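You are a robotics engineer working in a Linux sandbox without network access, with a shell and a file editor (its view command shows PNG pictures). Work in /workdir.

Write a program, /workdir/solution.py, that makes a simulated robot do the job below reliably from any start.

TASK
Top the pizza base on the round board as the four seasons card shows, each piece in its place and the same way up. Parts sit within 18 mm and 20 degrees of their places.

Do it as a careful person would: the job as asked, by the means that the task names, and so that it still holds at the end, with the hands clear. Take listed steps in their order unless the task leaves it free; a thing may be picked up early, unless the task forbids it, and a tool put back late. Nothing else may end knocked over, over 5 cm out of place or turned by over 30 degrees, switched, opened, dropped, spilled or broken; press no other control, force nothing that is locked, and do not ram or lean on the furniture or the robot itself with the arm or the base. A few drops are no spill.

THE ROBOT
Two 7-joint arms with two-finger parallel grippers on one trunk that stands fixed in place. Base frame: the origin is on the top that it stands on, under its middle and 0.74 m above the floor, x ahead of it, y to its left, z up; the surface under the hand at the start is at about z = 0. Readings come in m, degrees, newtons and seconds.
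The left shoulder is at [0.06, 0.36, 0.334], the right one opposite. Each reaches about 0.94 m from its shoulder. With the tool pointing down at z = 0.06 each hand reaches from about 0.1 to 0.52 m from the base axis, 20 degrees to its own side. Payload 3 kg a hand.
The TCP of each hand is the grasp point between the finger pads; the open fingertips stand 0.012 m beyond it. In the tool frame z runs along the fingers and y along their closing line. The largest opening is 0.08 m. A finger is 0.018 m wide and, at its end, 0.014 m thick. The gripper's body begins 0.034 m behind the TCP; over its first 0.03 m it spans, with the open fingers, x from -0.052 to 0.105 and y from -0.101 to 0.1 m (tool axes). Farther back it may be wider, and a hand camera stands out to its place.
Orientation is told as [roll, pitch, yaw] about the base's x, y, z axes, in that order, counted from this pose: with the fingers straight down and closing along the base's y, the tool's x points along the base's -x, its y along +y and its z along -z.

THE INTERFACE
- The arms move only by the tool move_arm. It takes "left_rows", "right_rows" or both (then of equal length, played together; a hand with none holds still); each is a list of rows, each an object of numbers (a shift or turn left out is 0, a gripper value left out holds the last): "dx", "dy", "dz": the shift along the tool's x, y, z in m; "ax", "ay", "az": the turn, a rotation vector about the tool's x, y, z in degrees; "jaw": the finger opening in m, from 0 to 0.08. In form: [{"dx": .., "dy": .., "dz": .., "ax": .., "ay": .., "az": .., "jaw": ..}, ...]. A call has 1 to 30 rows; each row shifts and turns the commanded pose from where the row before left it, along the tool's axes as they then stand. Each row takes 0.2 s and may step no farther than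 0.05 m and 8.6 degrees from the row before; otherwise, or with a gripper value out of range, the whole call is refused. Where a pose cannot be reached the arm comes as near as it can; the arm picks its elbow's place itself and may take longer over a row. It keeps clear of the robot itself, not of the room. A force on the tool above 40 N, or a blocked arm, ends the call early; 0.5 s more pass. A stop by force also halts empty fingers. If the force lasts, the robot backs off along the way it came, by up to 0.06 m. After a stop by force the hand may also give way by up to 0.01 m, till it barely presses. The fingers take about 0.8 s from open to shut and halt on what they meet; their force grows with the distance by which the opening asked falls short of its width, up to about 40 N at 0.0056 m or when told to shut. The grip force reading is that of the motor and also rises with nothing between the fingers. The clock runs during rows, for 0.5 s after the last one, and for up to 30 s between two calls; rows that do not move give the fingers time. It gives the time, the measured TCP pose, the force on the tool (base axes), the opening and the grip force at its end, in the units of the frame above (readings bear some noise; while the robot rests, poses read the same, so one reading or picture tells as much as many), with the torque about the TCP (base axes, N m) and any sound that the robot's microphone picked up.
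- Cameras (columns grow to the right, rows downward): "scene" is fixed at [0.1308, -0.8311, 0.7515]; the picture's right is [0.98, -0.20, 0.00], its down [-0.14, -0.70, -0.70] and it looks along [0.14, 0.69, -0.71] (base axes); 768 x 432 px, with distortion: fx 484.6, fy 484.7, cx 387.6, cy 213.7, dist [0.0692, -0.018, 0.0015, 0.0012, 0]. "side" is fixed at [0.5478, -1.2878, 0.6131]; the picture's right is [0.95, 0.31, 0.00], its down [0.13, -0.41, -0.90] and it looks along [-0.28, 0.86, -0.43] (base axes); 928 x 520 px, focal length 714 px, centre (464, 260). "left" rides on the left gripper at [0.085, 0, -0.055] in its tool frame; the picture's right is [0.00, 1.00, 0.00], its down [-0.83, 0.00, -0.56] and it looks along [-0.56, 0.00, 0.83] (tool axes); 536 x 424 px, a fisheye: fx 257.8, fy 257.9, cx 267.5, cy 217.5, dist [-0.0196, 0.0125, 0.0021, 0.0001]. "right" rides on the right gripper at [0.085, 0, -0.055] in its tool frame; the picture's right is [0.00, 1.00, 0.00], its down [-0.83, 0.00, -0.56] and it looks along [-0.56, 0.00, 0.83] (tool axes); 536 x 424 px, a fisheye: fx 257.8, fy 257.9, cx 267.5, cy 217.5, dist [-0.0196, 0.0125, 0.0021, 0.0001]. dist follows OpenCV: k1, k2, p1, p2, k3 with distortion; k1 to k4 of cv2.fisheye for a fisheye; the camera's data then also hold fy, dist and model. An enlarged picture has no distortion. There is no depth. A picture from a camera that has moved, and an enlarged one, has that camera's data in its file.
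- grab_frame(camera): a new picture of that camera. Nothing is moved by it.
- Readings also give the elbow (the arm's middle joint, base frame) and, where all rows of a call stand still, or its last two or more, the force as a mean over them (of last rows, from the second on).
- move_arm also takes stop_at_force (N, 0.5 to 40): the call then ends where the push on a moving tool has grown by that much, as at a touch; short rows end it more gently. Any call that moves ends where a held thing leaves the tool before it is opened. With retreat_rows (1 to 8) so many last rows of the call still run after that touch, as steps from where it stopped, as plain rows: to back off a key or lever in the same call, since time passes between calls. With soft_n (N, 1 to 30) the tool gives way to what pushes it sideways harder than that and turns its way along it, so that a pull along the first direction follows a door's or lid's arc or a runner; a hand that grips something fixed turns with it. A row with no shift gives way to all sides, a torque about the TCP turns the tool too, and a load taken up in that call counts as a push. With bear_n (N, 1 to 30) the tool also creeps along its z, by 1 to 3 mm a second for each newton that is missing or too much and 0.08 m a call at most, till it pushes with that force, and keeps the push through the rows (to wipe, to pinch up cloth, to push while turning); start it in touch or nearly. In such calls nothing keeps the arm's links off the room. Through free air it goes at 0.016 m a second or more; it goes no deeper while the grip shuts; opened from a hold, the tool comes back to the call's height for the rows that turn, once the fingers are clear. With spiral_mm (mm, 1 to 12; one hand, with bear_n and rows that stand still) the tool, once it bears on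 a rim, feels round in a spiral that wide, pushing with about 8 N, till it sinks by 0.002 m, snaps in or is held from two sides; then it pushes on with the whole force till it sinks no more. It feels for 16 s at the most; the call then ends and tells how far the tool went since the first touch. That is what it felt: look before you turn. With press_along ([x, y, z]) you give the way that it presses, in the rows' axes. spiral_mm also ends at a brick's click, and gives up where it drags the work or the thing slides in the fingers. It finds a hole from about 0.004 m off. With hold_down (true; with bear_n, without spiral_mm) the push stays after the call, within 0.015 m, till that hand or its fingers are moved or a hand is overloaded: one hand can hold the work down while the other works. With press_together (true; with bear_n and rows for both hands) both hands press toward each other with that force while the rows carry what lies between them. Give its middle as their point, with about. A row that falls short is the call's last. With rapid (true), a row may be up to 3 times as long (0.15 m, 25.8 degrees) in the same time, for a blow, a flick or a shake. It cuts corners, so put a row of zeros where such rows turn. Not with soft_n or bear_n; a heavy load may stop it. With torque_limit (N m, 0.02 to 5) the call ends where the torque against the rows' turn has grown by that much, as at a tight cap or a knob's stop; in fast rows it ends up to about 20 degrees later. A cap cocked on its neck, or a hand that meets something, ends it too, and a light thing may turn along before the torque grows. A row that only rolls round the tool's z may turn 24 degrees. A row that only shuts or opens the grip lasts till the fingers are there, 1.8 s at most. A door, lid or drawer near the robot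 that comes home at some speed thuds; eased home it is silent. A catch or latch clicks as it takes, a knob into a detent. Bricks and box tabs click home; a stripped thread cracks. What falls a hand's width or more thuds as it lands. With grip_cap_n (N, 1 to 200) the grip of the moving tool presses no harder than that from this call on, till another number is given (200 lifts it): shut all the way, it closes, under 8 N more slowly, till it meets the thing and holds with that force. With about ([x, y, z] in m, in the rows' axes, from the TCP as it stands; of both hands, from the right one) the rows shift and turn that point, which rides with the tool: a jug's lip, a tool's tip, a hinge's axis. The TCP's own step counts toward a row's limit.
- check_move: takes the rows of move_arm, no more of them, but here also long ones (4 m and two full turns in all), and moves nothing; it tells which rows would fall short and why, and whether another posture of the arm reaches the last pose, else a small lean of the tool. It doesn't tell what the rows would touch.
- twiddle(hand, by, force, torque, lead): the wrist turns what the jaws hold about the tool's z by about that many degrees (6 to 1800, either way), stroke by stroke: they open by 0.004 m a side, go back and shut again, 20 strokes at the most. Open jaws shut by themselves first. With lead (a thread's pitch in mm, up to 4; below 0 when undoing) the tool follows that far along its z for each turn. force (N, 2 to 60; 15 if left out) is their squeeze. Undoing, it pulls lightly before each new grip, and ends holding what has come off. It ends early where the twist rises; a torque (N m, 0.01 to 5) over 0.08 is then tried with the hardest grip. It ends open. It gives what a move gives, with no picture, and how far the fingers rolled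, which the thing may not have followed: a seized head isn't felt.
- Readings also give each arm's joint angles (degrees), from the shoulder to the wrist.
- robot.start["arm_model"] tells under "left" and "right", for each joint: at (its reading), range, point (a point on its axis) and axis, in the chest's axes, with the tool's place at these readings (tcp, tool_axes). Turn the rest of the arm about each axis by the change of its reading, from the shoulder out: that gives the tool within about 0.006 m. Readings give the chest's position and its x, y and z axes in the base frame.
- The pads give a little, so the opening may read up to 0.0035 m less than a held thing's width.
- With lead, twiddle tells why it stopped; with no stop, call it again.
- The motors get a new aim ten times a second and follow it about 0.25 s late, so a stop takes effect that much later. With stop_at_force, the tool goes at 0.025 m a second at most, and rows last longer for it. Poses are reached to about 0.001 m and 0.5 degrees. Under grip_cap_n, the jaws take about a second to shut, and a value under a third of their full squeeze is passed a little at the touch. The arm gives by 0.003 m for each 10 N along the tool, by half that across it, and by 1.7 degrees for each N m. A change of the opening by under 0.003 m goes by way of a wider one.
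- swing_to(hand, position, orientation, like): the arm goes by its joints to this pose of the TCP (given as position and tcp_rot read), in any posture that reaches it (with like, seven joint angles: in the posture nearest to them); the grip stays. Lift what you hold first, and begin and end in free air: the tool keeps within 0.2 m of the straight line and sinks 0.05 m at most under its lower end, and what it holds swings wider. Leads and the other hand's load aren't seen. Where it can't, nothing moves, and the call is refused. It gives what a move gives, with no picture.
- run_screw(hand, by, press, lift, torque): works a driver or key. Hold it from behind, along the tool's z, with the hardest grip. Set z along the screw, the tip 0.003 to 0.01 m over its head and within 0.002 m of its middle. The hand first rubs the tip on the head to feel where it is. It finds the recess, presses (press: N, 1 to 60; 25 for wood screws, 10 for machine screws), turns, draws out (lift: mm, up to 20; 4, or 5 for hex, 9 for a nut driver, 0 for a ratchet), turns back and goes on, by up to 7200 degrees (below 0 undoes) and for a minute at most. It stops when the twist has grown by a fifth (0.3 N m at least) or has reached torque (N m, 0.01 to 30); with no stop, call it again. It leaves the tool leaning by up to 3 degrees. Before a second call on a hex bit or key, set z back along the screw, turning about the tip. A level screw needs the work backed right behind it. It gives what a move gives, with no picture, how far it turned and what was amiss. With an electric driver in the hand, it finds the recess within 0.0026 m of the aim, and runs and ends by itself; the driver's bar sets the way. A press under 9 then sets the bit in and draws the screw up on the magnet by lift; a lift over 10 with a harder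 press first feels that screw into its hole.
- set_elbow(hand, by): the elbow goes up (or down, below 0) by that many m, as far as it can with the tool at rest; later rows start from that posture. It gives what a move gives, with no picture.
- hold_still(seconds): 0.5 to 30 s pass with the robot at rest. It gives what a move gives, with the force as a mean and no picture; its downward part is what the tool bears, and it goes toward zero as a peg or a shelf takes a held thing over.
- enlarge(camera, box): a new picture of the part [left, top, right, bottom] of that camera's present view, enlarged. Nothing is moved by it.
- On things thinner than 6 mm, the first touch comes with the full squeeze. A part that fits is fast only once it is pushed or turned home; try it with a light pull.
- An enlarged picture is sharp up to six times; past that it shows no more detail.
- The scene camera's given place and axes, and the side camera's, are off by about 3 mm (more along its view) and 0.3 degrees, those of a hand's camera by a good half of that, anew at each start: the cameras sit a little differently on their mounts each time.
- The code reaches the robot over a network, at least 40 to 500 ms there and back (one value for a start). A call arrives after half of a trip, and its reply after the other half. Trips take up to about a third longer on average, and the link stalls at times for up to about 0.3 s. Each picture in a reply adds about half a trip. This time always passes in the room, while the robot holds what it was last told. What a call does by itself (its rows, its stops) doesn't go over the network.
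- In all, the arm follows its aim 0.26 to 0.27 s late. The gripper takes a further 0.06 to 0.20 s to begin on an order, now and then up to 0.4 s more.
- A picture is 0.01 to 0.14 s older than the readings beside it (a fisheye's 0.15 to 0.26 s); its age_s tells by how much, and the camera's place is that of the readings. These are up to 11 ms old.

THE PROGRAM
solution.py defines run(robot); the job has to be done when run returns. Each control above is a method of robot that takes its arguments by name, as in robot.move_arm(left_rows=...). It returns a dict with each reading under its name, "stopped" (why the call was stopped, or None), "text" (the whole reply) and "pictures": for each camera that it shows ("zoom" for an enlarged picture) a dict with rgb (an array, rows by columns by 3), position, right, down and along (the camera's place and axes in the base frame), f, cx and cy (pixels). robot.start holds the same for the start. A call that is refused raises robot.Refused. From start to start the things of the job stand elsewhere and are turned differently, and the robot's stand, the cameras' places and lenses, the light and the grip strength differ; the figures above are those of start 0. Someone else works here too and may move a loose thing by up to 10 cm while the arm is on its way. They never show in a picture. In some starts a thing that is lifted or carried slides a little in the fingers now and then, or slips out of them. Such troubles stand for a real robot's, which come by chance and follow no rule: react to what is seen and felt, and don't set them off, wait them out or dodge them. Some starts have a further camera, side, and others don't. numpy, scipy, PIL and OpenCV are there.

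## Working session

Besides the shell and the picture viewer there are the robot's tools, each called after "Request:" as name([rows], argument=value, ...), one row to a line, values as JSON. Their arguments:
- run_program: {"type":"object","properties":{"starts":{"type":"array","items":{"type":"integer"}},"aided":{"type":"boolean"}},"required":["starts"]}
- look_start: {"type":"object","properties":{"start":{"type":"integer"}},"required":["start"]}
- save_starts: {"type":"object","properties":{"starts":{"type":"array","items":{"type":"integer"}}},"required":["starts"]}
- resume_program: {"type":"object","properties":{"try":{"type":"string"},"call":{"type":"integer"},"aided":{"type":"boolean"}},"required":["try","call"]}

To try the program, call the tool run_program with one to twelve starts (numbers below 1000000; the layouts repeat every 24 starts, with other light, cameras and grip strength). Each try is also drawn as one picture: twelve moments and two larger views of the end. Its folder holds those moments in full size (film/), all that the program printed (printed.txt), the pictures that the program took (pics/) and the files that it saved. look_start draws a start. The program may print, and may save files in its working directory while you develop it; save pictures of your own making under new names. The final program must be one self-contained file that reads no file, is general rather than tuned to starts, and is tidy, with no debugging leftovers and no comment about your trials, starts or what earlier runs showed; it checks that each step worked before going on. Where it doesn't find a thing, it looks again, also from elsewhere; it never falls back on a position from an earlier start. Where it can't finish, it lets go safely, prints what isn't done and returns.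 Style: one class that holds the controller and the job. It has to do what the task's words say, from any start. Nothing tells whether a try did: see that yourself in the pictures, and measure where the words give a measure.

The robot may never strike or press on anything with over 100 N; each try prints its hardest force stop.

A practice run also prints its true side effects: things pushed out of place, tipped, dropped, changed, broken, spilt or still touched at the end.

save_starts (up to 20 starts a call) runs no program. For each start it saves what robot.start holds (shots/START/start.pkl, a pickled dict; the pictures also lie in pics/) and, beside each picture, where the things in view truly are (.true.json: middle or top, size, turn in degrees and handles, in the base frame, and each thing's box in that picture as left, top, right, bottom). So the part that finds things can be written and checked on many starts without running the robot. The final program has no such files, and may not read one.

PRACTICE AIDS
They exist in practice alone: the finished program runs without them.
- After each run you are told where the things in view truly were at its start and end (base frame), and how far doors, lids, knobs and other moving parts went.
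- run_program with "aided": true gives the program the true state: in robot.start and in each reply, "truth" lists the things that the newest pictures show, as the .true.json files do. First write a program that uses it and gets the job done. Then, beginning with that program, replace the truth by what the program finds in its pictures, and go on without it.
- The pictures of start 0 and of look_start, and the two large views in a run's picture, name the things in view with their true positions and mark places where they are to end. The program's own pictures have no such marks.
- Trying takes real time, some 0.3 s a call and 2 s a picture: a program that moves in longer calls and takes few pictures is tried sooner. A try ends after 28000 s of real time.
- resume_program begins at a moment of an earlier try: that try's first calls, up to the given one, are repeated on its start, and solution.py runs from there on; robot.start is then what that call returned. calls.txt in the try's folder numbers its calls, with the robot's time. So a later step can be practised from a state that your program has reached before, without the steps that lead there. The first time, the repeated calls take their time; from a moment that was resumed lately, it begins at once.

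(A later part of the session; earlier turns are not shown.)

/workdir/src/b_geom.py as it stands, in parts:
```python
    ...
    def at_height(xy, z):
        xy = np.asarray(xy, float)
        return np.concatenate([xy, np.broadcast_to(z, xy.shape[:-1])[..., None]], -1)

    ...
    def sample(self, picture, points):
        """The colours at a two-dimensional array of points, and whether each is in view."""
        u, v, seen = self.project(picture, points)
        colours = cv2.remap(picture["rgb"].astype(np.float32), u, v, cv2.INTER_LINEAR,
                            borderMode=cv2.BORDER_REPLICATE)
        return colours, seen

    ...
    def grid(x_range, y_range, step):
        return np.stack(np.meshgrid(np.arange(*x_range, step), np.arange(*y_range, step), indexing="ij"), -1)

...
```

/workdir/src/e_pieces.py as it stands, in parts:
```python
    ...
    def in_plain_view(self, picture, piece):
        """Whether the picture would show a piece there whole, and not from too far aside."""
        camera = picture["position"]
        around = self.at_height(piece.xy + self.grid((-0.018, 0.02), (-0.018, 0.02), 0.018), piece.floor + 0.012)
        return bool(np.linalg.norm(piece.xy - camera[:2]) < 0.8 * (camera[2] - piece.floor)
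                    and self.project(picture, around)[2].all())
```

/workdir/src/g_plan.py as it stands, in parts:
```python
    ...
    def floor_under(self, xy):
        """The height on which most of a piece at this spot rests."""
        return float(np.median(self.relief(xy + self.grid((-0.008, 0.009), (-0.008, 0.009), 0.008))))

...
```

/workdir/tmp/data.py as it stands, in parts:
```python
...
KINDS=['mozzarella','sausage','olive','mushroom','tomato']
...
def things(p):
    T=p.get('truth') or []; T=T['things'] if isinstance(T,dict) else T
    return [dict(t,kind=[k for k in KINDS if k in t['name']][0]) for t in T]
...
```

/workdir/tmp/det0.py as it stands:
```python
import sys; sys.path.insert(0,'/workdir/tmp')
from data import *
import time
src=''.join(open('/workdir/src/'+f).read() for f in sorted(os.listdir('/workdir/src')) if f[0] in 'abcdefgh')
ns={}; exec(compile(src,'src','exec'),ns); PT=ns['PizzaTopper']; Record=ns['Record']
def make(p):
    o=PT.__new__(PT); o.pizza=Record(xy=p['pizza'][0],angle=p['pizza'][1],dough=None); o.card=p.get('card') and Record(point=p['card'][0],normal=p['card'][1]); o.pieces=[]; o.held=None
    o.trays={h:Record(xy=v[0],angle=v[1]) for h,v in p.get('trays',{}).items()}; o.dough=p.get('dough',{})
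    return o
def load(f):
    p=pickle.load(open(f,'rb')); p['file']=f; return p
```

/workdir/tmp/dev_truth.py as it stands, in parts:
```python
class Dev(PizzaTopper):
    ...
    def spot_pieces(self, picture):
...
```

```bash
cd /workdir/tmp; cat data.py | head -40; cat > hard.py <<'E'
# lists the places where pieces came to rest raised or tilted
from det0 import *
import re
cases={}
for d in sorted(d for pat in sys.argv[1:] for d in glob.glob('/workdir/runs/'+pat)):
    for f in sorted(glob.glob(d+'/p[0-9]*.pkl')):
        p=load(f)
        if not p['pizza'] or not p['trays']: continue
        o=make(p)
        for t in things(p):
            c=np.array(t['centre']); k=PT.KINDS[t['kind']]
            if np.linalg.norm(c-(p['position']))<0.13 and p['between_fingers']==0: continue
            rise=c[2]-k.height/2-o.floor_under(c[:2]); tilt=min(t['tilt'],180-t['tilt'])
            if c[2]<0.05 and (rise>0.004 or (tilt>15 and t['kind']!='olive')):
                key=(d[-12:],t['kind'],round(c[0],2),round(c[1],2))
                e=cases.setdefault(key,dict(c=c,rise=rise,tilt=t['tilt'],files=[]))
                if o.in_plain_view(p,Record(xy=c[:2],floor=c[2]-0.006)) or p['by']=='take' and np.linalg.norm(c-p['position'])<0.14: e['files'].append((f,c,t['tilt']))
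for k,e in cases.items(): print(k,'rise %.0f tilt %d'%(e['rise']*1000,e['tilt']),len(e['files']))
pickle.dump(cases,open('hard.pkl','wb'))
E
python3 hard.py '045*' '044*' '039*'
```

```text
import pickle,glob,sys,cv2,numpy as np,os
sys.path.insert(0,'/workdir/tmp')
from cam import *; from mont import mont
KINDS=['mozzarella','sausage','olive','mushroom','tomato']
def files(pattern='runs/01[3-9]*'):
    return [f for d in sorted(glob.glob('/workdir/'+pattern)) for f in sorted(glob.glob(d+'/p*.pkl'))]
def things(p):
    T=p.get('truth') or []; T=T['things'] if isinstance(T,dict) else T
    return [dict(t,kind=[k for k in KINDS if k in t['name']][0]) for t in T]
def usable(p): return p.get('model')=='fisheye' and p['along'][2]<-0.55 and p['position'][2]<0.3 and p.get('pizza') is not None
('039_start107', 'mozzarella', np.float64(0.26), np.float64(-0.49)) rise 8 tilt 0 4
('039_start107', 'sausage', np.float64(0.32), np.float64(-0.49)) rise 8 tilt 0 4
('039_start107', 'sausage', np.float64(0.39), np.float64(-0.48)) rise 8 tilt 0 2
('039_start107', 'sausage', np.float64(0.46), np.float64(-0.48)) rise 8 tilt 0 1
('039_start107', 'mozzarella', np.float64(0.26), np.float64(-0.43)) rise 8 tilt 0 2
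('039_start107', 'tomato', np.float64(0.32), np.float64(-0.42)) rise 8 tilt 0 2
('039_start107', 'tomato', np.float64(0.39), np.float64(-0.42)) rise 8 tilt 0 2
('039_start107', 'tomato', np.float64(0.46), np.float64(-0.42)) rise 8 tilt 0 1
('039_start107', 'tomato', np.float64(0.34), np.float64(-0.23)) rise 1 tilt 159 6
('039_start107', 'mushroom', np.float64(0.41), np.float64(-0.38)) rise 6 tilt 147 46
('039_start107', 'mozzarella', np.float64(0.33), np.float64(-0.18)) rise 5 tilt 16 5
('039_start107', 'tomato', np.float64(0.35), np.float64(-0.23)) rise 1 tilt 162 34
('039_start107', 'mushroom', np.float64(0.41), np.float64(-0.37)) rise 5 tilt 154 1
('039_start107', 'tomato', np.float64(0.4), np.float64(-0.11)) rise 7 tilt 51 10
('039_start112', 'mozzarella', np.float64(0.24), np.float64(-0.46)) rise 8 tilt 0 2
('039_start112', 'sausage', np.float64(0.31), np.float64(-0.46)) rise 8 tilt 0 4
('039_start112', 'sausage', np.float64(0.37), np.float64(-0.47)) rise 8 tilt 0 2
('039_start112', 'sausage', np.float64(0.44), np.float64(-0.48)) rise 8 tilt 0 1
('039_start112', 'mozzarella', np.float64(0.25), np.float64(-0.39)) rise 8 tilt 0 2
('039_start112', 'tomato', np.float64(0.32), np.float64(-0.4)) rise 8 tilt 0 2
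('039_start112', 'tomato', np.float64(0.38), np.float64(-0.41)) rise 8 tilt 0 2
('039_start112', 'tomato', np.float64(0.45), np.float64(-0.41)) rise 8 tilt 0 1
('039_start112', 'tomato', np.float64(0.36), np.float64(-0.01)) rise 1 tilt 157 21
('039_start112', 'mushroom', np.float64(0.38), np.float64(-0.36)) rise 4 tilt 160 7
('039_start112', 'sausage', np.float64(0.26), np.float64(-0.19)) rise 5 tilt 0 11
('039_start112', 'tomato', np.float64(0.3), np.float64(-0.35)) rise 6 tilt 26 11
('039_start112', 'mozzarella', np.float64(0.46), np.float64(-0.51)) rise 8 tilt 0 1
('039_start123', 'mozzarella', np.float64(0.24), np.float64(-0.48)) rise 8 tilt 0 2
('039_start123', 'sausage', np.float64(0.31), np.float64(-0.48)) rise 8 tilt 0 2
('039_start123', 'sausage', np.float64(0.37), np.float64(-0.47)) rise 8 tilt 0 2
('039_start123', 'sausage', np.float64(0.44), np.float64(-0.46)) rise 8 tilt 0 2
('039_start123', 'mozzarella', np.float64(0.24), np.float64(-0.42)) rise 8 tilt 0 2
('039_start123', 'tomato', np.float64(0.3), np.float64(-0.41)) rise 8 tilt 0 2
('039_start123', 'tomato', np.float64(0.36), np.float64(-0.4)) rise 8 tilt 0 2
('039_start123', 'tomato', np.float64(0.43), np.float64(-0.39)) rise 8 tilt 0 2
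('039_start123', 'mozzarella', np.float64(0.32), np.float64(0.16)) rise 6 tilt 23 9
('039_start123', 'mozzarella', np.float64(0.36), np.float64(-0.09)) rise 6 tilt 0 6
('039_start123', 'mushroom', np.float64(0.46), np.float64(0.14)) rise 4 tilt 42 4
('039_start123', 'sausage', np.float64(0.33), np.float64(-0.46)) rise 8 tilt 0 2
('039_start123', 'sausage', np.float64(0.42), np.float64(-0.46)) rise 8 tilt 0 2
('039_start123', 'mushroom', np.float64(0.41), np.float64(-0.38)) rise 8 tilt 180 1
('039_start123', 'tomato', np.float64(0.29), np.float64(0.0)) rise 0 tilt 162 1
('039_start137', 'mozzarella', np.float64(0.24), np.float64(-0.46)) rise 8 tilt 0 1
('039_start137', 'sausage', np.float64(0.31), np.float64(-0.46)) rise 8 tilt 0 4
('039_start137', 'sausage', np.float64(0.37), np.float64(-0.46)) rise 8 tilt 0 2
('039_start137', 'sausage', np.float64(0.44), np.float64(-0.46)) rise 8 tilt 0 1
('039_start137', 'mozzarella', np.float64(0.24), np.float64(-0.4)) rise 8 tilt 0 1
('039_start137', 'tomato', np.float64(0.31), np.float64(-0.4)) rise 8 tilt 0 4
('039_start137', 'tomato', np.float64(0.38), np.float64(-0.4)) rise 8 tilt 0 4
('039_start137', 'tomato', np.float64(0.44), np.float64(-0.4)) rise 8 tilt 0 1
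('039_start137', 'sausage', np.float64(0.35), np.float64(-0.22)) rise 4 tilt 16 5
('039_start137', 'mozzarella', np.float64(0.34), np.float64(-0.35)) rise 6 tilt 22 8
('039_start137', 'mushroom', np.float64(0.36), np.float64(-0.0)) rise 4 tilt 42 18
('039_start141', 'mozzarella', np.float64(0.26), np.float64(-0.46)) rise 8 tilt 0 4
('039_start141', 'sausage', np.float64(0.33), np.float64(-0.47)) rise 8 tilt 0 4
('039_start141', 'sausage', np.float64(0.39), np.float64(-0.47)) rise 8 tilt 0 2
('039_start141', 'sausage', np.float64(0.46), np.float64(-0.48)) rise 8 tilt 0 1
('039_start141', 'mozzarella', np.float64(0.27), np.float64(-0.4)) rise 8 tilt 0 2
('039_start141', 'tomato', np.float64(0.34), np.float64(-0.4)) rise 8 tilt 0 2
('039_start141', 'tomato', np.float64(0.4), np.float64(-0.41)) rise 8 tilt 0 2
('039_start141', 'tomato', np.float64(0.47), np.float64(-0.41)) rise 8 tilt 0 1
('039_start141', 'sausage', np.float64(0.36), np.float64(-0.36)) rise 6 tilt 31 9
('039_start152', 'mozzarella', np.float64(0.28), np.float64(-0.46)) rise 8 tilt 0 4
('039_start152', 'sausage', np.float64(0.35), np.float64(-0.46)) rise 8 tilt 0 4
('039_start152', 'sausage', np.float64(0.42), np.float64(-0.46)) rise 8 tilt 0 2
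('039_start152', 'sausage', np.float64(0.48), np.float64(-0.46)) rise 8 tilt 0 1
('039_start152', 'mozzarella', np.float64(0.29), np.float64(-0.4)) rise 8 tilt 0 2
('039_start152', 'tomato', np.float64(0.35), np.float64(-0.4)) rise 8 tilt 0 2
('039_start152', 'tomato', np.float64(0.42), np.float64(-0.4)) rise 8 tilt 0 2
('039_start152', 'tomato', np.float64(0.48), np.float64(-0.39)) rise 8 tilt 0 0
('039_start152', 'tomato', np.float64(0.36), np.float64(-0.24)) rise 6 tilt 180 9
('039_start152', 'sausage', np.float64(0.36), np.float64(-0.16)) rise 5 tilt 0 10
('039_start152', 'tomato', np.float64(0.36), np.float64(-0.23)) rise 6 tilt 180 30
('039_start152', 'tomato', np.float64(0.37), np.float64(-0.24)) rise 1 tilt 149 15
('044_start107', 'mozzarella', np.float64(0.26), np.float64(-0.49)) rise 8 tilt 0 2
('044_start107', 'sausage', np.float64(0.32), np.float64(-0.49)) rise 8 tilt 0 2
('044_start107', 'sausage', np.float64(0.39), np.float64(-0.48)) rise 8 tilt 0 2
('044_start107', 'sausage', np.float64(0.46), np.float64(-0.48)) rise 8 tilt 0 1
('044_start107', 'mozzarella', np.float64(0.26), np.float64(-0.43)) rise 8 tilt 0 2
('044_start107', 'tomato', np.float64(0.32), np.float64(-0.42)) rise 8 tilt 0 2
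('044_start107', 'tomato', np.float64(0.39), np.float64(-0.42)) rise 8 tilt 0 2
('044_start107', 'tomato', np.float64(0.46), np.float64(-0.42)) rise 8 tilt 0 1
('044_start107', 'mushroom', np.float64(0.41), np.float64(-0.37)) rise 5 tilt 155 13
('044_start107', 'mozzarella', np.float64(0.33), np.float64(-0.18)) rise 6 tilt 0 6
('044_start107', 'mozzarella', np.float64(0.26), np.float64(-0.5)) rise 8 tilt 0 2
('044_start107', 'sausage', np.float64(0.33), np.float64(-0.49)) rise 8 tilt 0 2
('044_start107', 'mozzarella', np.float64(0.39), np.float64(-0.22)) rise 6 tilt 23 21
('044_start123', 'mozzarella', np.float64(0.24), np.float64(-0.48)) rise 8 tilt 0 2
('044_start123', 'sausage', np.float64(0.31), np.float64(-0.48)) rise 8 tilt 0 4
('044_start123', 'sausage', np.float64(0.37), np.float64(-0.47)) rise 8 tilt 0 2
('044_start123', 'sausage', np.float64(0.44), np.float64(-0.46)) rise 8 tilt 0 2
('044_start123', 'mozzarella', np.float64(0.24), np.float64(-0.42)) rise 8 tilt 0 2
('044_start123', 'tomato', np.float64(0.3), np.float64(-0.41)) rise 8 tilt 0 2
('044_start123', 'tomato', np.float64(0.36), np.float64(-0.4)) rise 8 tilt 0 2
('044_start123', 'tomato', np.float64(0.43), np.float64(-0.39)) rise 8 tilt 0 2
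('044_start123', 'sausage', np.float64(0.43), np.float64(-0.35)) rise 6 tilt 29 5
('044_start123', 'tomato', np.float64(0.4), np.float64(-0.19)) rise 5 tilt 19 4
('044_start123', 'sausage', np.float64(0.42), np.float64(-0.41)) rise 8 tilt 0 2
('044_start123', 'mushroom', np.float64(0.37), np.float64(-0.38)) rise 8 tilt 180 2
('044_start141', 'mozzarella', np.float64(0.26), np.float64(-0.46)) rise 8 tilt 0 2
('044_start141', 'sausage', np.float64(0.33), np.float64(-0.47)) rise 8 tilt 0 4
('044_start141', 'sausage', np.float64(0.39), np.float64(-0.47)) rise 8 tilt 0 2
('044_start141', 'sausage', np.float64(0.46), np.float64(-0.48)) rise 8 tilt 0 1
('044_start141', 'mozzarella', np.float64(0.27), np.float64(-0.4)) rise 8 tilt 0 2
('044_start141', 'tomato', np.float64(0.34), np.float64(-0.4)) rise 8 tilt 0 2
('044_start141', 'tomato', np.float64(0.4), np.float64(-0.41)) rise 8 tilt 0 2
('044_start141', 'tomato', np.float64(0.47), np.float64(-0.41)) rise 8 tilt 0 1
('044_start141', 'mushroom', np.float64(0.37), np.float64(-0.27)) rise 4 tilt 161 18
('044_start141', 'mozzarella', np.float64(0.29), np.float64(-0.53)) rise 8 tilt 35 8
('044_start141', 'tomato', np.float64(0.28), np.float64(-0.19)) rise 6 tilt 0 18
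('044_start141', 'sausage', np.float64(0.43), np.float64(-0.5)) rise 8 tilt 0 2
('044_start141', 'sausage', np.float64(0.43), np.float64(-0.39)) rise 8 tilt 0 2
('044_start141', 'mozzarella', np.float64(0.33), np.float64(-0.22)) rise 7 tilt 25 47
('044_start141', 'tomato', np.float64(0.34), np.float64(-0.24)) rise 1 tilt 143 42
('044_start152', 'mozzarella', np.float64(0.28), np.float64(-0.46)) rise 8 tilt 0 4
('044_start152', 'sausage', np.float64(0.35), np.float64(-0.46)) rise 8 tilt 0 4
('044_start152', 'sausage', np.float64(0.42), np.float64(-0.46)) rise 8 tilt 0 2
('044_start152', 'sausage', np.float64(0.48), np.float64(-0.46)) rise 8 tilt 0 1
('044_start152', 'mozzarella', np.float64(0.29), np.float64(-0.4)) rise 8 tilt 0 2
('044_start152', 'tomato', np.float64(0.35), np.float64(-0.4)) rise 8 tilt 0 2
('044_start152', 'tomato', np.float64(0.42), np.float64(-0.4)) rise 8 tilt 0 2
('044_start152', 'tomato', np.float64(0.48), np.float64(-0.39)) rise 8 tilt 0 0
('044_start152', 'tomato', np.float64(0.32), np.float64(-0.17)) rise 1 tilt 149 33
('044_start152', 'tomato', np.float64(0.36), np.float64(-0.24)) rise 6 tilt 180 26
('044_start152', 'sausage', np.float64(0.36), np.float64(-0.16)) rise 5 tilt 0 9
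('044_start240', 'mozzarella', np.float64(0.23), np.float64(-0.48)) rise 8 tilt 0 2
('044_start240', 'sausage', np.float64(0.29), np.float64(-0.48)) rise 8 tilt 0 4
('044_start240', 'sausage', np.float64(0.36), np.float64(-0.48)) rise 8 tilt 0 2
('044_start240', 'sausage', np.float64(0.42), np.float64(-0.47)) rise 8 tilt 0 2
('044_start240', 'mozzarella', np.float64(0.23), np.float64(-0.41)) rise 8 tilt 0 2
('044_start240', 'tomato', np.float64(0.29), np.float64(-0.41)) rise 8 tilt 0 2
('044_start240', 'tomato', np.float64(0.36), np.float64(-0.41)) rise 8 tilt 0 2
('044_start240', 'tomato', np.float64(0.43), np.float64(-0.41)) rise 8 tilt 0 2
('044_start240', 'mushroom', np.float64(0.35), np.float64(-0.15)) rise 4 tilt 159 28
('044_start240', 'tomato', np.float64(0.4), np.float64(-0.17)) rise 1 tilt 155 31
('044_start240', 'mushroom', np.float64(0.33), np.float64(-0.36)) rise 4 tilt 160 33
('044_start240', 'sausage', np.float64(0.44), np.float64(-0.37)) rise 6 tilt 28 8
('044_start240', 'sausage', np.float64(0.47), np.float64(-0.43)) rise 6 tilt 30 32
('044_start240', 'mozzarella', np.float64(0.43), np.float64(0.0)) rise 6 tilt 21 5
('044_start240', 'mozzarella', np.float64(0.44), np.float64(0.15)) rise 6 tilt 25 16
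('044_start240', 'mushroom', np.float64(0.37), np.float64(0.0)) rise 4 tilt 44 29
('044_start240', 'tomato', np.float64(0.35), np.float64(-0.46)) rise 8 tilt 0 2
('044_start241', 'mozzarella', np.float64(0.26), np.float64(-0.46)) rise 8 tilt 0 2
('044_start241', 'sausage', np.float64(0.32), np.float64(-0.47)) rise 8 tilt 0 4
('044_start241', 'sausage', np.float64(0.39), np.float64(-0.48)) rise 8 tilt 0 2
('044_start241', 'sausage', np.float64(0.45), np.float64(-0.49)) rise 8 tilt 0 1
('044_start241', 'mozzarella', np.float64(0.27), np.float64(-0.39)) rise 8 tilt 0 2
('044_start241', 'tomato', np.float64(0.34), np.float64(-0.4)) rise 8 tilt 0 2
('044_start241', 'tomato', np.float64(0.4), np.float64(-0.41)) rise 8 tilt 0 2
('044_start241', 'tomato', np.float64(0.47), np.float64(-0.42)) rise 8 tilt 0 1
('044_start241', 'mushroom', np.float64(0.3), np.float64(-0.35)) rise 5 tilt 155 15
('044_start241', 'sausage', np.float64(0.26), np.float64(-0.19)) rise 5 tilt 0 4
('044_start241', 'mozzarella', np.float64(0.32), np.float64(-0.52)) rise 4 tilt 18 5
('044_start241', 'mozzarella', np.float64(0.36), np.float64(-0.09)) rise 6 tilt 0 5
('044_start241', 'mushroom', np.float64(0.42), np.float64(0.1)) rise 3 tilt 33 10
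('044_start241', 'mushroom', np.float64(0.42), np.float64(-0.42)) rise 8 tilt 180 2
('044_start241', 'tomato', np.float64(0.46), np.float64(-0.52)) rise 8 tilt 0 1
('044_start241', 'sausage', np.float64(0.27), np.float64(-0.19)) rise 5 tilt 0 4
('045_start242', 'mozzarella', np.float64(0.27), np.float64(-0.49)) rise 8 tilt 0 2
('045_start242', 'sausage', np.float64(0.33), np.float64(-0.48)) rise 8 tilt 0 2
('045_start242', 'sausage', np.float64(0.4), np.float64(-0.48)) rise 8 tilt 0 2
('045_start242', 'sausage', np.float64(0.46), np.float64(-0.48)) rise 8 tilt 0 1
('045_start242', 'mozzarella', np.float64(0.27), np.float64(-0.42)) rise 8 tilt 0 2
('045_start242', 'tomato', np.float64(0.33), np.float64(-0.42)) rise 8 tilt 0 2
('045_start242', 'tomato', np.float64(0.4), np.float64(-0.42)) rise 8 tilt 0 2
('045_start242', 'tomato', np.float64(0.46), np.float64(-0.42)) rise 8 tilt 0 1
('045_start242', 'sausage', np.float64(0.37), np.float64(-0.23)) rise 10 tilt 22 4
('045_start242', 'mushroom', np.float64(0.36), np.float64(-0.06)) rise -1 tilt 29 3
('045_start242', 'mushroom', np.float64(0.35), np.float64(-0.13)) rise 5 tilt 0 3
('045_start243', 'mozzarella', np.float64(0.24), np.float64(-0.48)) rise 8 tilt 0 1
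('045_start243', 'sausage', np.float64(0.31), np.float64(-0.48)) rise 8 tilt 0 2
('045_start243', 'sausage', np.float64(0.37), np.float64(-0.47)) rise 8 tilt 0 2
('045_start243', 'sausage', np.float64(0.44), np.float64(-0.46)) rise 8 tilt 0 2
('045_start243', 'mozzarella', np.float64(0.24), np.float64(-0.42)) rise 8 tilt 0 1
('045_start243', 'tomato', np.float64(0.3), np.float64(-0.41)) rise 8 tilt 0 2
('045_start243', 'tomato', np.float64(0.36), np.float64(-0.4)) rise 8 tilt 0 2
('045_start243', 'tomato', np.float64(0.43), np.float64(-0.39)) rise 8 tilt 0 1
('045_start243', 'sausage', np.float64(0.38), np.float64(-0.25)) rise 8 tilt 90 22
('045_start244', 'mozzarella', np.float64(0.23), np.float64(-0.48)) rise 8 tilt 0 1
('045_start244', 'sausage', np.float64(0.3), np.float64(-0.48)) rise 8 tilt 0 2
('045_start244', 'sausage', np.float64(0.36), np.float64(-0.48)) rise 8 tilt 0 2
('045_start244', 'sausage', np.float64(0.43), np.float64(-0.48)) rise 8 tilt 0 2
('045_start244', 'mozzarella', np.float64(0.23), np.float64(-0.42)) rise 8 tilt 0 1
('045_start244', 'tomato', np.float64(0.3), np.float64(-0.42)) rise 8 tilt 0 2
('045_start244', 'tomato', np.float64(0.36), np.float64(-0.42)) rise 8 tilt 0 2
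('045_start244', 'tomato', np.float64(0.43), np.float64(-0.42)) rise 8 tilt 0 2
('045_start244', 'mozzarella', np.float64(0.36), np.float64(-0.16)) rise 6 tilt 0 2
('045_start244', 'mozzarella', np.float64(0.31), np.float64(-0.03)) rise 6 tilt 23 3
('045_start244', 'sausage', np.float64(0.37), np.float64(-0.42)) rise 16 tilt 15 23
('045_start244', 'sausage', np.float64(0.37), np.float64(-0.17)) rise 9 tilt 129 23
('045_start244', 'sausage', np.float64(0.37), np.float64(-0.28)) rise 9 tilt 72 49
('045_start244', 'tomato', np.float64(0.39), np.float64(-0.21)) rise 12 tilt 0 3
('045_start244', 'tomato', np.float64(0.32), np.float64(-0.27)) rise 12 tilt 0 11
('045_start244', 'tomato', np.float64(0.33), np.float64(-0.26)) rise 12 tilt 0 28
('045_start244', 'sausage', np.float64(0.29), np.float64(-0.21)) rise 8 tilt 90 19
('045_start245', 'mozzarella', np.float64(0.26), np.float64(-0.47)) rise 8 tilt 0 2
('045_start245', 'sausage', np.float64(0.33), np.float64(-0.47)) rise 8 tilt 0 2
('045_start245', 'sausage', np.float64(0.4), np.float64(-0.47)) rise 8 tilt 0 2
('045_start245', 'sausage', np.float64(0.46), np.float64(-0.47)) rise 8 tilt 0 1
('045_start245', 'mozzarella', np.float64(0.27), np.float64(-0.41)) rise 8 tilt 0 2
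('045_start245', 'tomato', np.float64(0.33), np.float64(-0.41)) rise 8 tilt 0 2
('045_start245', 'tomato', np.float64(0.4), np.float64(-0.41)) rise 8 tilt 0 2
('045_start245', 'tomato', np.float64(0.47), np.float64(-0.41)) rise 8 tilt 0 1
('045_start245', 'mozzarella', np.float64(0.33), np.float64(-0.01)) rise 4 tilt 163 3
('045_start245', 'mushroom', np.float64(0.35), np.float64(-0.17)) rise 7 tilt 22 13
('045_start245', 'tomato', np.float64(0.36), np.float64(-0.26)) rise 10 tilt 23 19
('045_start246', 'mozzarella', np.float64(0.26), np.float64(-0.46)) rise 8 tilt 0 2
('045_start246', 'sausage', np.float64(0.33), np.float64(-0.46)) rise 8 tilt 0 2
('045_start246', 'sausage', np.float64(0.39), np.float64(-0.47)) rise 8 tilt 0 2
('045_start246', 'sausage', np.float64(0.46), np.float64(-0.48)) rise 8 tilt 0 1
('045_start246', 'mozzarella', np.float64(0.27), np.float64(-0.4)) rise 8 tilt 0 2
('045_start246', 'tomato', np.float64(0.34), np.float64(-0.4)) rise 8 tilt 0 2
('045_start246', 'tomato', np.float64(0.4), np.float64(-0.41)) rise 8 tilt 0 2
('045_start246', 'tomato', np.float64(0.47), np.float64(-0.41)) rise 8 tilt 0 1
('045_start246', 'mozzarella', np.float64(0.31), np.float64(-0.34)) rise 6 tilt 22 6
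('045_start246', 'sausage', np.float64(0.45), np.float64(-0.32)) rise 7 tilt 34 12
('045_start246', 'olive', np.float64(0.36), np.float64(-0.13)) rise 5 tilt 21 3
('045_start246', 'mushroom', np.float64(0.34), np.float64(-0.01)) rise 4 tilt 159 13
('045_start246', 'tomato', np.float64(0.36), np.float64(-0.2)) rise 6 tilt 0 3
('045_start247', 'mozzarella', np.float64(0.26), np.float64(-0.48)) rise 8 tilt 0 2
('045_start247', 'sausage', np.float64(0.33), np.float64(-0.48)) rise 8 tilt 0 2
('045_start247', 'sausage', np.float64(0.4), np.float64(-0.48)) rise 8 tilt 0 2
('045_start247', 'sausage', np.float64(0.46), np.float64(-0.48)) rise 8 tilt 0 1
('045_start247', 'mozzarella', np.float64(0.27), np.float64(-0.42)) rise 8 tilt 0 2
('045_start247', 'tomato', np.float64(0.33), np.float64(-0.42)) rise 8 tilt 0 2
('045_start247', 'tomato', np.float64(0.4), np.float64(-0.42)) rise 8 tilt 0 2
('045_start247', 'tomato', np.float64(0.46), np.float64(-0.42)) rise 8 tilt 0 1
('045_start247', 'mozzarella', np.float64(0.35), np.float64(-0.09)) rise 6 tilt 0 3
('045_start247', 'sausage', np.float64(0.38), np.float64(-0.19)) rise 5 tilt 0 3
('045_start247', 'sausage', np.float64(0.41), np.float64(-0.18)) rise 5 tilt 0 3
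('045_start247', 'olive', np.float64(0.39), np.float64(-0.22)) rise 13 tilt 0 70
('045_start247', 'mushroom', np.float64(0.32), np.float64(-0.02)) rise 6 tilt 146 3
('045_start247', 'mushroom', np.float64(0.33), np.float64(-0.2)) rise 8 tilt 36 3
('045_start247', 'tomato', np.float64(0.38), np.float64(-0.25)) rise 12 tilt 0 22
('045_start247', 'tomato', np.float64(0.28), np.float64(-0.21)) rise 12 tilt 0 30
('045_start248', 'mozzarella', np.float64(0.28), np.float64(-0.46)) rise 8 tilt 0 2
('045_start248', 'sausage', np.float64(0.35), np.float64(-0.46)) rise 8 tilt 0 2
('045_start248', 'sausage', np.float64(0.42), np.float64(-0.46)) rise 8 tilt 0 2
('045_start248', 'sausage', np.float64(0.48), np.float64(-0.46)) rise 8 tilt 0 1
('045_start248', 'mozzarella', np.float64(0.29), np.float64(-0.4)) rise 8 tilt 0 2
('045_start248', 'tomato', np.float64(0.35), np.float64(-0.4)) rise 8 tilt 0 2
('045_start248', 'tomato', np.float64(0.42), np.float64(-0.4)) rise 8 tilt 0 2
('045_start248', 'tomato', np.float64(0.48), np.float64(-0.39)) rise 8 tilt 0 0
('045_start248', 'mushroom', np.float64(0.34), np.float64(-0.01)) rise 5 tilt 149 3
('045_start248', 'tomato', np.float64(0.36), np.float64(-0.26)) rise 9 tilt 22 3
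('045_start249', 'mozzarella', np.float64(0.27), np.float64(-0.48)) rise 8 tilt 0 2
('045_start249', 'sausage', np.float64(0.33), np.float64(-0.49)) rise 8 tilt 0 2
('045_start249', 'sausage', np.float64(0.4), np.float64(-0.49)) rise 8 tilt 0 2
('045_start249', 'sausage', np.float64(0.46), np.float64(-0.49)) rise 8 tilt 0 1
('045_start249', 'mozzarella', np.float64(0.27), np.float64(-0.42)) rise 8 tilt 0 2
('045_start249', 'tomato', np.float64(0.34), np.float64(-0.42)) rise 8 tilt 0 2
('045_start249', 'tomato', np.float64(0.4), np.float64(-0.42)) rise 8 tilt 0 2
('045_start249', 'tomato', np.float64(0.47), np.float64(-0.42)) rise 8 tilt 0 1
('045_start249', 'mozzarella', np.float64(0.35), np.float64(-0.22)) rise 5 tilt 18 3
('045_start249', 'sausage', np.float64(0.42), np.float64(-0.33)) rise 6 tilt 31 6
('045_start249', 'olive', np.float64(0.33), np.float64(0.03)) rise 15 tilt 0 89
('045_start249', 'mushroom', np.float64(0.38), np.float64(-0.08)) rise 5 tilt 58 46
('045_start249', 'mushroom', np.float64(0.38), np.float64(-0.07)) rise -3 tilt 59 3
('045_start249', 'mushroom', np.float64(0.37), np.float64(-0.06)) rise 3 tilt 54 7
('045_start250', 'mozzarella', np.float64(0.28), np.float64(-0.46)) rise 8 tilt 0 2
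('045_start250', 'sausage', np.float64(0.35), np.float64(-0.47)) rise 8 tilt 0 2
('045_start250', 'sausage', np.float64(0.41), np.float64(-0.47)) rise 8 tilt 0 2
('045_start250', 'sausage', np.float64(0.48), np.float64(-0.47)) rise 8 tilt 0 1
('045_start250', 'mozzarella', np.float64(0.28), np.float64(-0.4)) rise 8 tilt 0 2
('045_start250', 'tomato', np.float64(0.35), np.float64(-0.4)) rise 8 tilt 0 2
('045_start250', 'tomato', np.float64(0.42), np.float64(-0.4)) rise 8 tilt 0 2
('045_start250', 'tomato', np.float64(0.48), np.float64(-0.41)) rise 8 tilt 0 0
('045_start251', 'mozzarella', np.float64(0.26), np.float64(-0.49)) rise 8 tilt 0 2
('045_start251', 'sausage', np.float64(0.32), np.float64(-0.49)) rise 8 tilt 0 2
('045_start251', 'sausage', np.float64(0.39), np.float64(-0.48)) rise 8 tilt 0 2
('045_start251', 'sausage', np.float64(0.46), np.float64(-0.48)) rise 8 tilt 0 1
('045_start251', 'mozzarella', np.float64(0.26), np.float64(-0.43)) rise 8 tilt 0 2
('045_start251', 'tomato', np.float64(0.32), np.float64(-0.42)) rise 8 tilt 0 2
('045_start251', 'tomato', np.float64(0.39), np.float64(-0.42)) rise 8 tilt 0 2
('045_start251', 'tomato', np.float64(0.46), np.float64(-0.42)) rise 8 tilt 0 1
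('045_start251', 'mozzarella', np.float64(0.34), np.float64(-0.07)) rise 6 tilt 22 3
('045_start251', 'sausage', np.float64(0.38), np.float64(-0.34)) rise 7 tilt 34 3
('045_start251', 'mushroom', np.float64(0.36), np.float64(-0.16)) rise 8 tilt 25 3
```

```bash
cd /workdir/tmp; sed -i "s/if not p\['pizza'\] or not p\['trays'\]: continue/if not p['pizza'] or len(p['trays'])<2: continue/; s/^for k,e in cases.items(): print.*/print(len(cases))/" hard.py; python3 hard.py '045*' '044*' '039*'; cat > hardv.py <<'E'
from det0 import *
cases=pickle.load(open('hard.pkl','rb'))
sel=[(k,e) for k,e in cases.items() if k[0].startswith(sys.argv[1]) and len(e['files'])>=int(sys.argv[2])]
rows=[]
for k,e in sel:
    fs=e['files']; row=[]; seen_z=[]
    for f,c,tilt in fs:
        p=load(f)
        if p['between_fingers']==0: continue
        z=round(p['position'][2],1) if p['by']!='take' else -1
        if seen_z.count(z)>=(1 if z!=0.2 else 2): continue
        seen_z.append(z)
        o=make(p); g=o.grid((-0.04,0.04),(-0.04,0.04),0.0005)[::-1,::-1]
        col,seen=o.sample(p,o.at_height(c[:2]+g,c[2])); im=np.clip((col/255)**0.8*255,0,255).astype(np.uint8).copy()
        found=[q for q in o.spot_pieces(p) if np.linalg.norm(q.xy-c[:2])<0.025]
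        for i,q in enumerate(found):
            u=(80-(q.xy[1]-c[1])/0.0005,80-(q.xy[0]-c[0])/0.0005); cv2.circle(im,(int(u[0]),int(u[1])),3,(0,255,255),-1)
            cv2.putText(im,q.kind[:4]+'!'*int(q.flipped),(3+55*i,154),0,0.45,(0,255,255),1)
        cv2.putText(im,'%s %s t%d'%(k[0][-3:],f[-7:-4],tilt),(3,14),0,0.45,(255,255,0),1); row.append(im)
        if len(row)==4: break
    while len(row)<4: row.append(np.zeros((160,160,3),np.uint8))
    rows.append(np.hstack(row))
if len(rows)%2: rows.append(rows[0]*0)
h=len(rows)//2
cv2.imwrite('hardv.png',np.hstack([np.vstack(rows[:h]),np.vstack(rows[h:])])[...,::-1])
E
python3 hardv.py 045 10
```

```text
89
```

View /workdir/tmp/hardv.png

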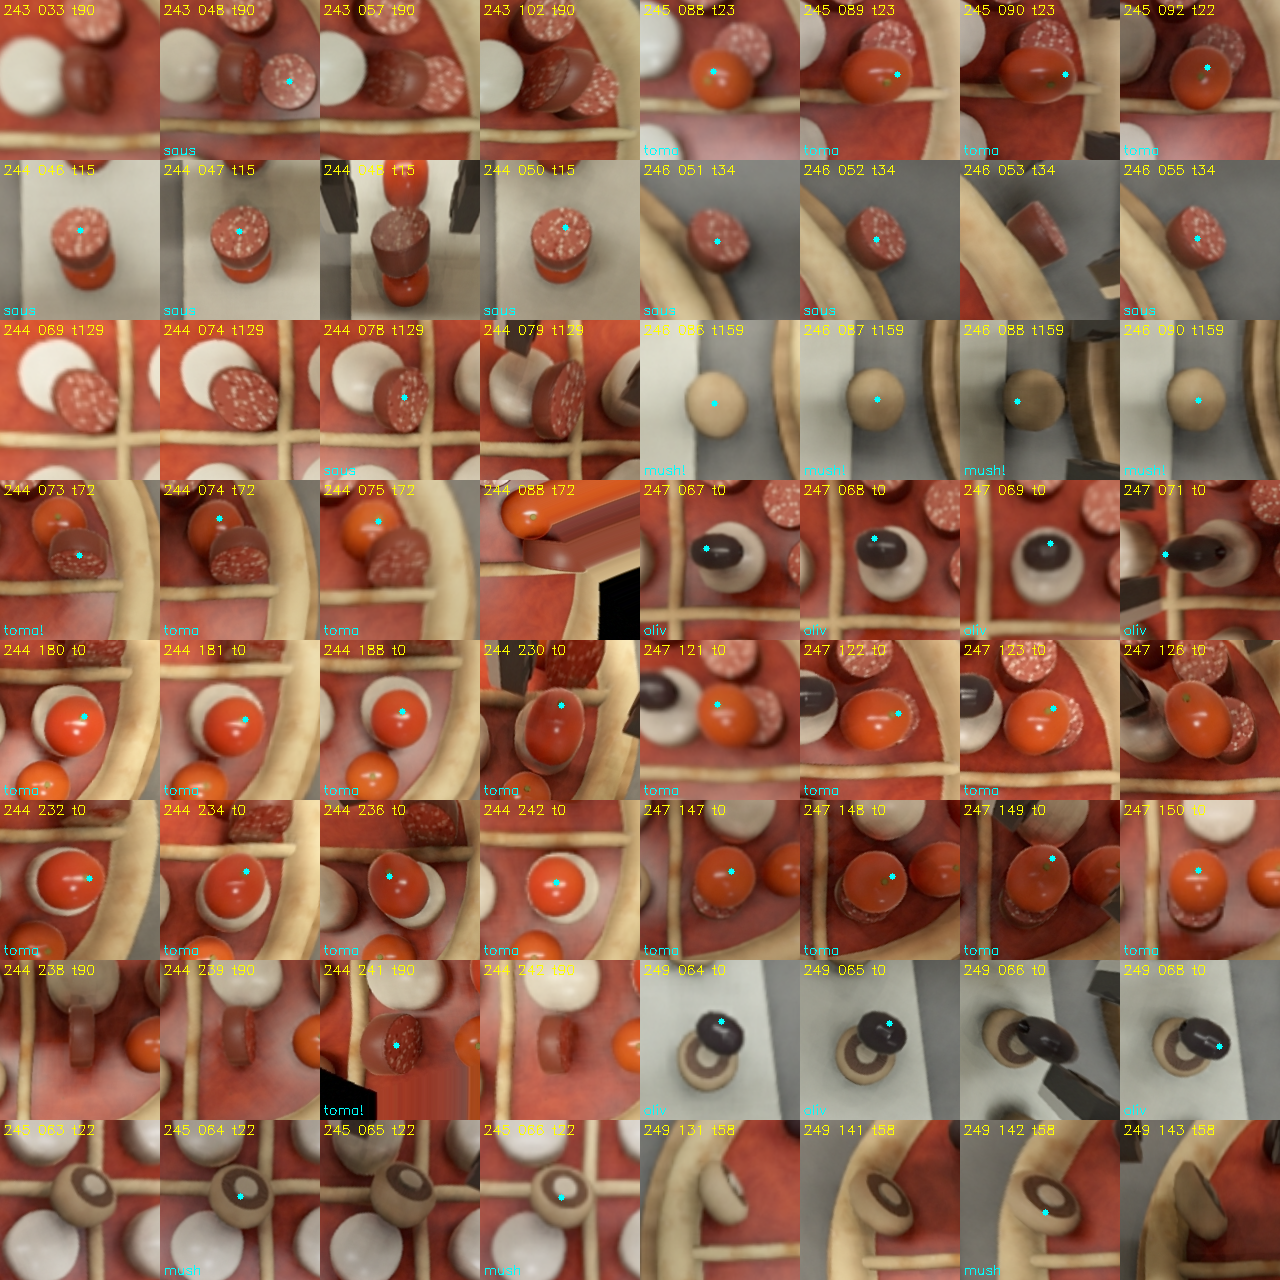

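```bash
cd /workdir; cat tmp/probe_ab.py | head -60; cat tmp/probe_jaw.py; ls runs/042_start112 | grep -v pkl; head -12 runs/042_start112/closures.txt
```

```text
class Probe(Dev):
    USE_TRUTH = True
    MODES = dict(A=(1, 0.0, True), B=(1, 0.0305, True), C=(1, 0.0, False), D=(1, 0.028, True))
    def run(self):
        self.find_pizza(); self.look(self.pizza.xy, 0.2)
        for hand in self.SIDES: self.trays[hand] = Record(xy=self.pizza.xy + (0, 0.26 * self.SIDES[hand]), angle=0)
        def slices():
            T = self.robot.last.get('truth'); T = T['things'] if isinstance(T, dict) else T
            return [t for t in T if 'mozz' in t['name']]
        self.pieces = []
        for hand in self.SIDES:
            self.work_with(hand); self.look(self.pizza.xy + (-0.07, 0.26 * self.SIDES[hand]), 0.2)
        pieces = sorted((p for p in self.pieces if p.kind == 'mozzarella'), key=lambda p: -p.xy[1])
        f = open('closures.txt', 'w')
        k = int(abs(self.robot.start['pictures']['scene']['position'][0]) * 1e4) + SHIFT
        for n, piece in enumerate(pieces):
            hand = 'left' if piece.xy[1] > self.pizza.xy[1] else 'right'
            self.work_with(hand); piece.floor = self.TRAY_Z
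            mode = ORDER[(n + k) % len(ORDER)]; cap, jaw, repeat = self.MODES[mode]
            plan = self.plan_transfer(hand, piece, piece.xy, 0)
            lows = []; slips = 0
            def rd(): return '%.1f/%.1f%s' % (self.gap(hand) * 1000, self.grip_force(hand), '!' if self.state['stopped'] else '')
            for i in range(CYCLES):
                pose = lambda z: self.grip_pose(piece.xy, z, plan.take_yaw, plan.lean)
                self.move(hand, self.route(hand, self.pose(hand), pose(0.035)) if i == 0 else [pose(0.035)], jaw=0.051, grip_cap_n=200, rest=2)
                if i % 4 == 0 or lost:
                    self.robot.grab_frame(camera=hand)
                    t = min(slices(), key=lambda t: np.linalg.norm(t['centre'][:2] - piece.xy), default=None)
                    if t is None or t['tilt'] > 20 and t['tilt'] < 160 or np.linalg.norm(t['centre'][:2] - piece.xy) > 0.02: f.write('gone\n'); break
                    piece.xy = np.array(t['centre'][:2]); self.move(hand, [pose(0.035)])
                self.move(hand, [pose(plan.take_z + 0.0003)], step=0.005, stop_at_force=3)
                out = []
                for again in range(8):
                    if again: self.move(hand, [], jaw=0.051)
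                    self.move(hand, [], jaw=jaw, grip_cap_n=cap); out.append(rd())
                    dent = 0.037 - self.gap(hand)
                    if not repeat or self.grip_force(hand) > (0.9 if dent > 0.002 else 1.5) or dent > 0.005: break
                self.move(hand, [pose(0.035)], step=0.025); out.append('^' + rd()); low = self.gap(hand)
                self.move(hand, [pose(0.05), pose(0.05) + (0.04, 0, 0, 0, 0), pose(0.035)], step=0.025, rest=3); out.append(rd())
                lost = not 0.027 < self.gap(hand) < 0.038; slips += lost
                if not lost: lows.append(min(low, self.gap(hand)))
                self.move(hand, [pose(0.03 if lost else plan.take_z + 0.001)], step=0.01)
                self.move(hand, [], jaw=0.044)
                f.write('%s %s %d %s%s\n' % (mode, hand, plan.lean, ' '.join(out), ' LOST' * lost)); f.flush()
            print(mode, hand, (piece.xy * 1000).round(), 'n', len(lows), 'slips', slips, 'lowest', (np.sort(lows)[:3] * 1000).round(1))
            self.move(hand, [pose(0.04)])
        self.park(self.hand)
ORDER, SHIFT, CYCLES = 'AB', 0, 20
def run(robot):
    Probe(Logged(robot)).run()
def run(robot):
    def mv(rows, **k):
        s = robot.move_arm(left_rows=rows, **k); return s
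    def show(s, t): return '%.1fs %.1f/%.1f' % (s['t'] - t, s['left_finger_gap'] * 1000, s['left_grip_force'])
    sign = 1
    for cap, jaw in ((1, 0), (2, 0), (4, 0), (7, 0), (20, 0), (1, 0.01), (2, 0.01), (7, 0.01)):
        t = mv([{'jaw': 0.08}], grip_cap_n=200)['t']; t = mv([{'dz': 0.0}])['t']
        out = []
        for i in range(3):
            sign = -sign
            out.append(show(mv([{'dz': 0.002 * sign, 'jaw': jaw}], grip_cap_n=cap), t))
        print(cap, jaw, ' | '.join(out))
    for stepj, dz in ((0.001, 0), (0.001, 0.001), (0.0031, 0), (0.0031, 0.001)):
        t = mv([{'jaw': 0.06}], grip_cap_n=4)['t']; t = mv([{'dz': 0.0}])['t']
        s = mv([{'jaw': 0.06 - stepj * (i + 1), 'dz': dz * (-1) ** i} for i in range(8)])
        print('ramp', stepj, dz, show(s, t), show(mv([{'dz': 0.0}]), t))
    print(s['text'][:900])
calls.txt
closures.txt
film
film.png
log.txt
pics
printed.txt
solution.py
C left 0 35.0/0.7 ^35.0/0.8 35.0/0.5
C left 0 35.5/1.0 ^35.5/0.3 35.5/0.6
C left 0 35.7/0.6 ^31.7/3.8 31.7/3.5
C left 0 33.7/1.2 ^33.7/1.1 33.7/1.3
C left 0 33.1/0.0 ^20.1/0.0! 0.1/5.8 LOST
gone
C left 0 32.3/2.8 ^32.3/3.0 32.3/2.9
C left 0 34.8/1.3 ^34.6/1.0 34.9/1.0
C left 0 35.1/10.7 ^33.1/2.2 33.1/2.2
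C left 0 35.1/0.3 ^35.1/0.8 35.1/1.3
C left 0 35.9/0.9 ^22.6/0.2! 0.0/14.7 LOST
C left 0 35.6/0.9 ^35.6/0.8 35.6/0.6
```

```bash
cd /workdir; for d in runs/041* runs/042*; do echo $d; cat $d/printed.txt; done; python3 - <<'E'
import glob,re,numpy as np
rows=[]
for d in glob.glob('/workdir/runs/04[12]*'):
    for l in open(d+'/closures.txt'):
        w=l.split()
        if len(w)<5 or w[0] not in 'AC': continue
        rd=[x for x in w[3:] if '/' in x]
        up=[i for i,x in enumerate(rd) if x[0]=='^'][0]
        f=lambda x:[float(v) for v in x.strip('^!').split('/')]
        rows.append((w[0],int(w[2]),*f(rd[up-1]),*f(rd[up]),'LOST' in l,up))
import collections
R=np.array([r[1:] for r in rows],float); M=np.array([r[0] for r in rows])
for m in 'AC':
    r=R[M==m]; ok=r[:,5]==0
    print(m,len(r),'lost',(~ok).sum(),'hist of held gap',np.histogram(r[ok,3],[20,28,29,30,31,32,33,34,35,36,38])[0])
deep=R[(R[:,5]==0)&(R[:,3]<30.8)]
print(deep)
E
```

```text
runs/041_start1012
A left [245.  99.] n 18 slips 2 lowest [28.5 29.3 29.7]
B left [247.  38.] n 20 slips 0 lowest [26.4 29.  29.5]
A right [ 222. -420.] n 20 slips 0 lowest [30.  31.1 32.4]
B right [ 238. -491.] n 20 slips 0 lowest [31.2 31.3 31.4]
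runs/041_start112
A left [251. 116.] n 19 slips 1 lowest [29.8 30.1 30.1]
B left [238.  53.] n 19 slips 1 lowest [30.2 30.4 30.7]
A right [ 248. -393.] n 20 slips 0 lowest [30.6 32.  32.1]
B right [ 242. -455.] n 20 slips 0 lowest [30.4 32.  32.1]
runs/041_start41
A left [187. 115.] n 20 slips 0 lowest [29.4 31.4 32.2]
B left [183.  49.] n 20 slips 0 lowest [29.8 30.  30.1]
A right [ 238. -401.] n 20 slips 0 lowest [28.7 29.4 29.7]
B right [ 250. -465.] n 20 slips 0 lowest [28.8 29.6 29.7]
runs/041_start71
A left [192.  85.] n 20 slips 0 lowest [30.7 31.3 31.9]
B left [215.  25.] n 20 slips 0 lowest [29.6 30.2 30.2]
A right [ 261. -404.] n 20 slips 0 lowest [27.2 27.7 28.9]
B right [ 267. -470.] n 20 slips 0 lowest [30.1 30.3 30.5]
runs/042_start1012
C left [254.  97.] n 9 slips 2 lowest [31.  31.  31.7]
C left [250.  29.] n 14 slips 2 lowest [30.5 30.6 30.7]
C right [ 232. -419.] n 16 slips 0 lowest [31.9 32.2 32.4]
C right [ 231. -487.] n 14 slips 2 lowest [33.7 34.9 35.1]
runs/042_start112
C left [252. 117.] n 4 slips 1 lowest [31.7 33.7 35. ]
C left [255.  54.] n 8 slips 1 lowest [28.7 30.2 32.3]
C right [ 246. -390.] n 15 slips 1 lowest [30.9 31.5 31.5]
C right [ 239. -458.] n 13 slips 2 lowest [25.9 29.7 31. ]
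runs/042_start207
C left [298.  91.] n 10 slips 6 lowest [31.8 33.4 33.4]
C left [253.  41.] n 15 slips 1 lowest [30.1 30.4 30.6]
C right [ 250. -396.] n 16 slips 0 lowest [31.4 32.3 32.3]
C right [ 243. -457.] n 0 slips 0 lowest []
runs/042_start216
C left [273. 116.] n 13 slips 2 lowest [30.2 30.4 30.6]
C left [284.  50.] n 15 slips 1 lowest [30.2 30.5 30.8]
C right [ 228. -413.] n 2 slips 2 lowest [29.8 31.4]
C right [ 225. -476.] n 15 slips 1 lowest [30.8 30.9 32. ]
runs/042_start41
C left [225. 114.] n 12 slips 3 lowest [31.3 31.3 32.6]
C left [184.  47.] n 12 slips 4 lowest [29.5 29.7 30.7]
C right [ 247. -400.] n 16 slips 0 lowest [30.  30.  30.8]
C right [ 246. -465.] n 15 slips 1 lowest [30.7 33.1 33.1]
runs/042_start71
C left [194.  86.] n 5 slips 0 lowest [27.8 31.  31.9]
C left [195.  23.] n 1 slips 2 lowest [33.]
C right [ 262. -406.] n 4 slips 0 lowest [28.1 35.1 35.6]
C right [ 285. -467.] n 4 slips 2 lowest [29.3 35.  35.2]
A 160 lost 3 hist of held gap [ 1  3  9 13 12 31 51 31  6  0]
C 284 lost 36 hist of held gap [ 2  2  5 28 37 28 36 34 66 10]
[[ 0.  32.9  9.7 30.2  3.9  0.   1. ]
 [ 0.  31.9 16.2 28.7  4.6  0.   1. ]
 [30.  33.6  1.1 29.7  3.9  0.   1. ]
 [30.  34.5  0.6 25.9  3.5  0.   1. ]
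 [12.  31.2  7.7 29.4  5.   0.   1. ]
 [30.  33.5  7.5 30.7  3.   0.   1. ]
 [30.  35.4  7.9 29.7  0.4  0.   2. ]
 [30.  33.1  8.  29.9  1.9  0.   2. ]
 [30.  30.9  6.4 29.7  3.7  0.   1. ]
 [30.  30.5  0.2 28.7 11.3  0.   5. ]
 [ 0.  33.7  7.3 30.7  3.5  0.   1. ]
 [ 0.  30.3  6.1 29.5  3.5  0.   1. ]
 [ 0.  29.9  8.7 29.7  3.1  0.   1. ]
 [30.  35.7  0.7 30.   4.1  0.   1. ]
 [30.  32.2  6.4 30.   4.2  0.   1. ]
 [30.  36.2  0.5 30.7  3.4  0.   1. ]
 [ 6.  30.4  3.6 30.7  3.8  0.   2. ]
 [30.  33.1  5.2 30.   0.1  0.   1. ]
 [30.  31.2  5.  30.4  2.6  0.   1. ]
 [30.  32.7  9.  29.5 12.8  0.   1. ]
 [30.  30.5  1.6 30.5  1.4  0.   1. ]
 [30.  29.7  1.5 29.7  2.1  0.   1. ]
 [30.  30.8  8.5 28.9  2.   0.   1. ]
 [30.  28.3  5.3 27.7  2.8  0.   1. ]
 [30.  30.6  1.8 30.5  0.8  0.   2. ]
 [ 0.  30.4  9.  30.7  3.4  0.   1. ]
 [ 0.  30.8  0.3 29.7  4.2  0.   1. ]
 [ 0.  30.1  9.3 30.1  3.7  0.   2. ]
 [ 0.  29.6  3.4 29.3  3.9  0.   1. ]
 [ 0.  32.1  8.9 28.5  9.5  0.   2. ]
 [36.  34.4  1.9 30.   6.4  0.   5. ]
 [ 0.  30.1  0.7 30.1  0.9  0.   1. ]
 [ 0.  30.1  1.3 30.1  0.8  0.   2. ]
 [ 0.  29.8  1.2 29.8  0.8  0.   1. ]
 [30.  33.1  2.4 30.6  3.7  0.   2. ]
 [ 0.  31.2  7.2 30.6  3.4  0.   1. ]
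 [ 0.  35.2  0.4 30.5  3.1  0.   1. ]
 [ 0.  29.7  8.8 30.7  3.5  0.   1. ]
 [ 0.  32.8  7.4 30.4  2.8  0.   1. ]
 [ 0.  32.3  7.6 30.1  2.7  0.   1. ]
 [ 0.  33.9  6.3 30.6  2.9  0.   1. ]
 [ 6.  30.7  5.8 27.8  4.1  0.   1. ]
 [30.  33.1  3.2 28.1  4.6  0.   1. ]
 [24.  35.3  1.4 29.3  7.1  0.   1. ]
 [ 0.  31.6 11.  30.7  3.1  0.   1. ]
 [ 0.  29.4  7.6 30.6  3.   0.   1. ]
 [ 0.  31.   6.7 30.6  2.9  0.   1. ]
 [ 0.  32.9  0.  30.4  3.2  0.   1. ]
 [ 0.  31.1  8.4 30.2  3.3  0.   1. ]
 [ 0.  31.6  1.9 30.5  2.7  0.   1. ]
 [ 0.  32.3  8.4 30.2  3.4  0.   1. ]
 [36.  36.6  6.2 29.8  1.8  0.   1. ]]
```

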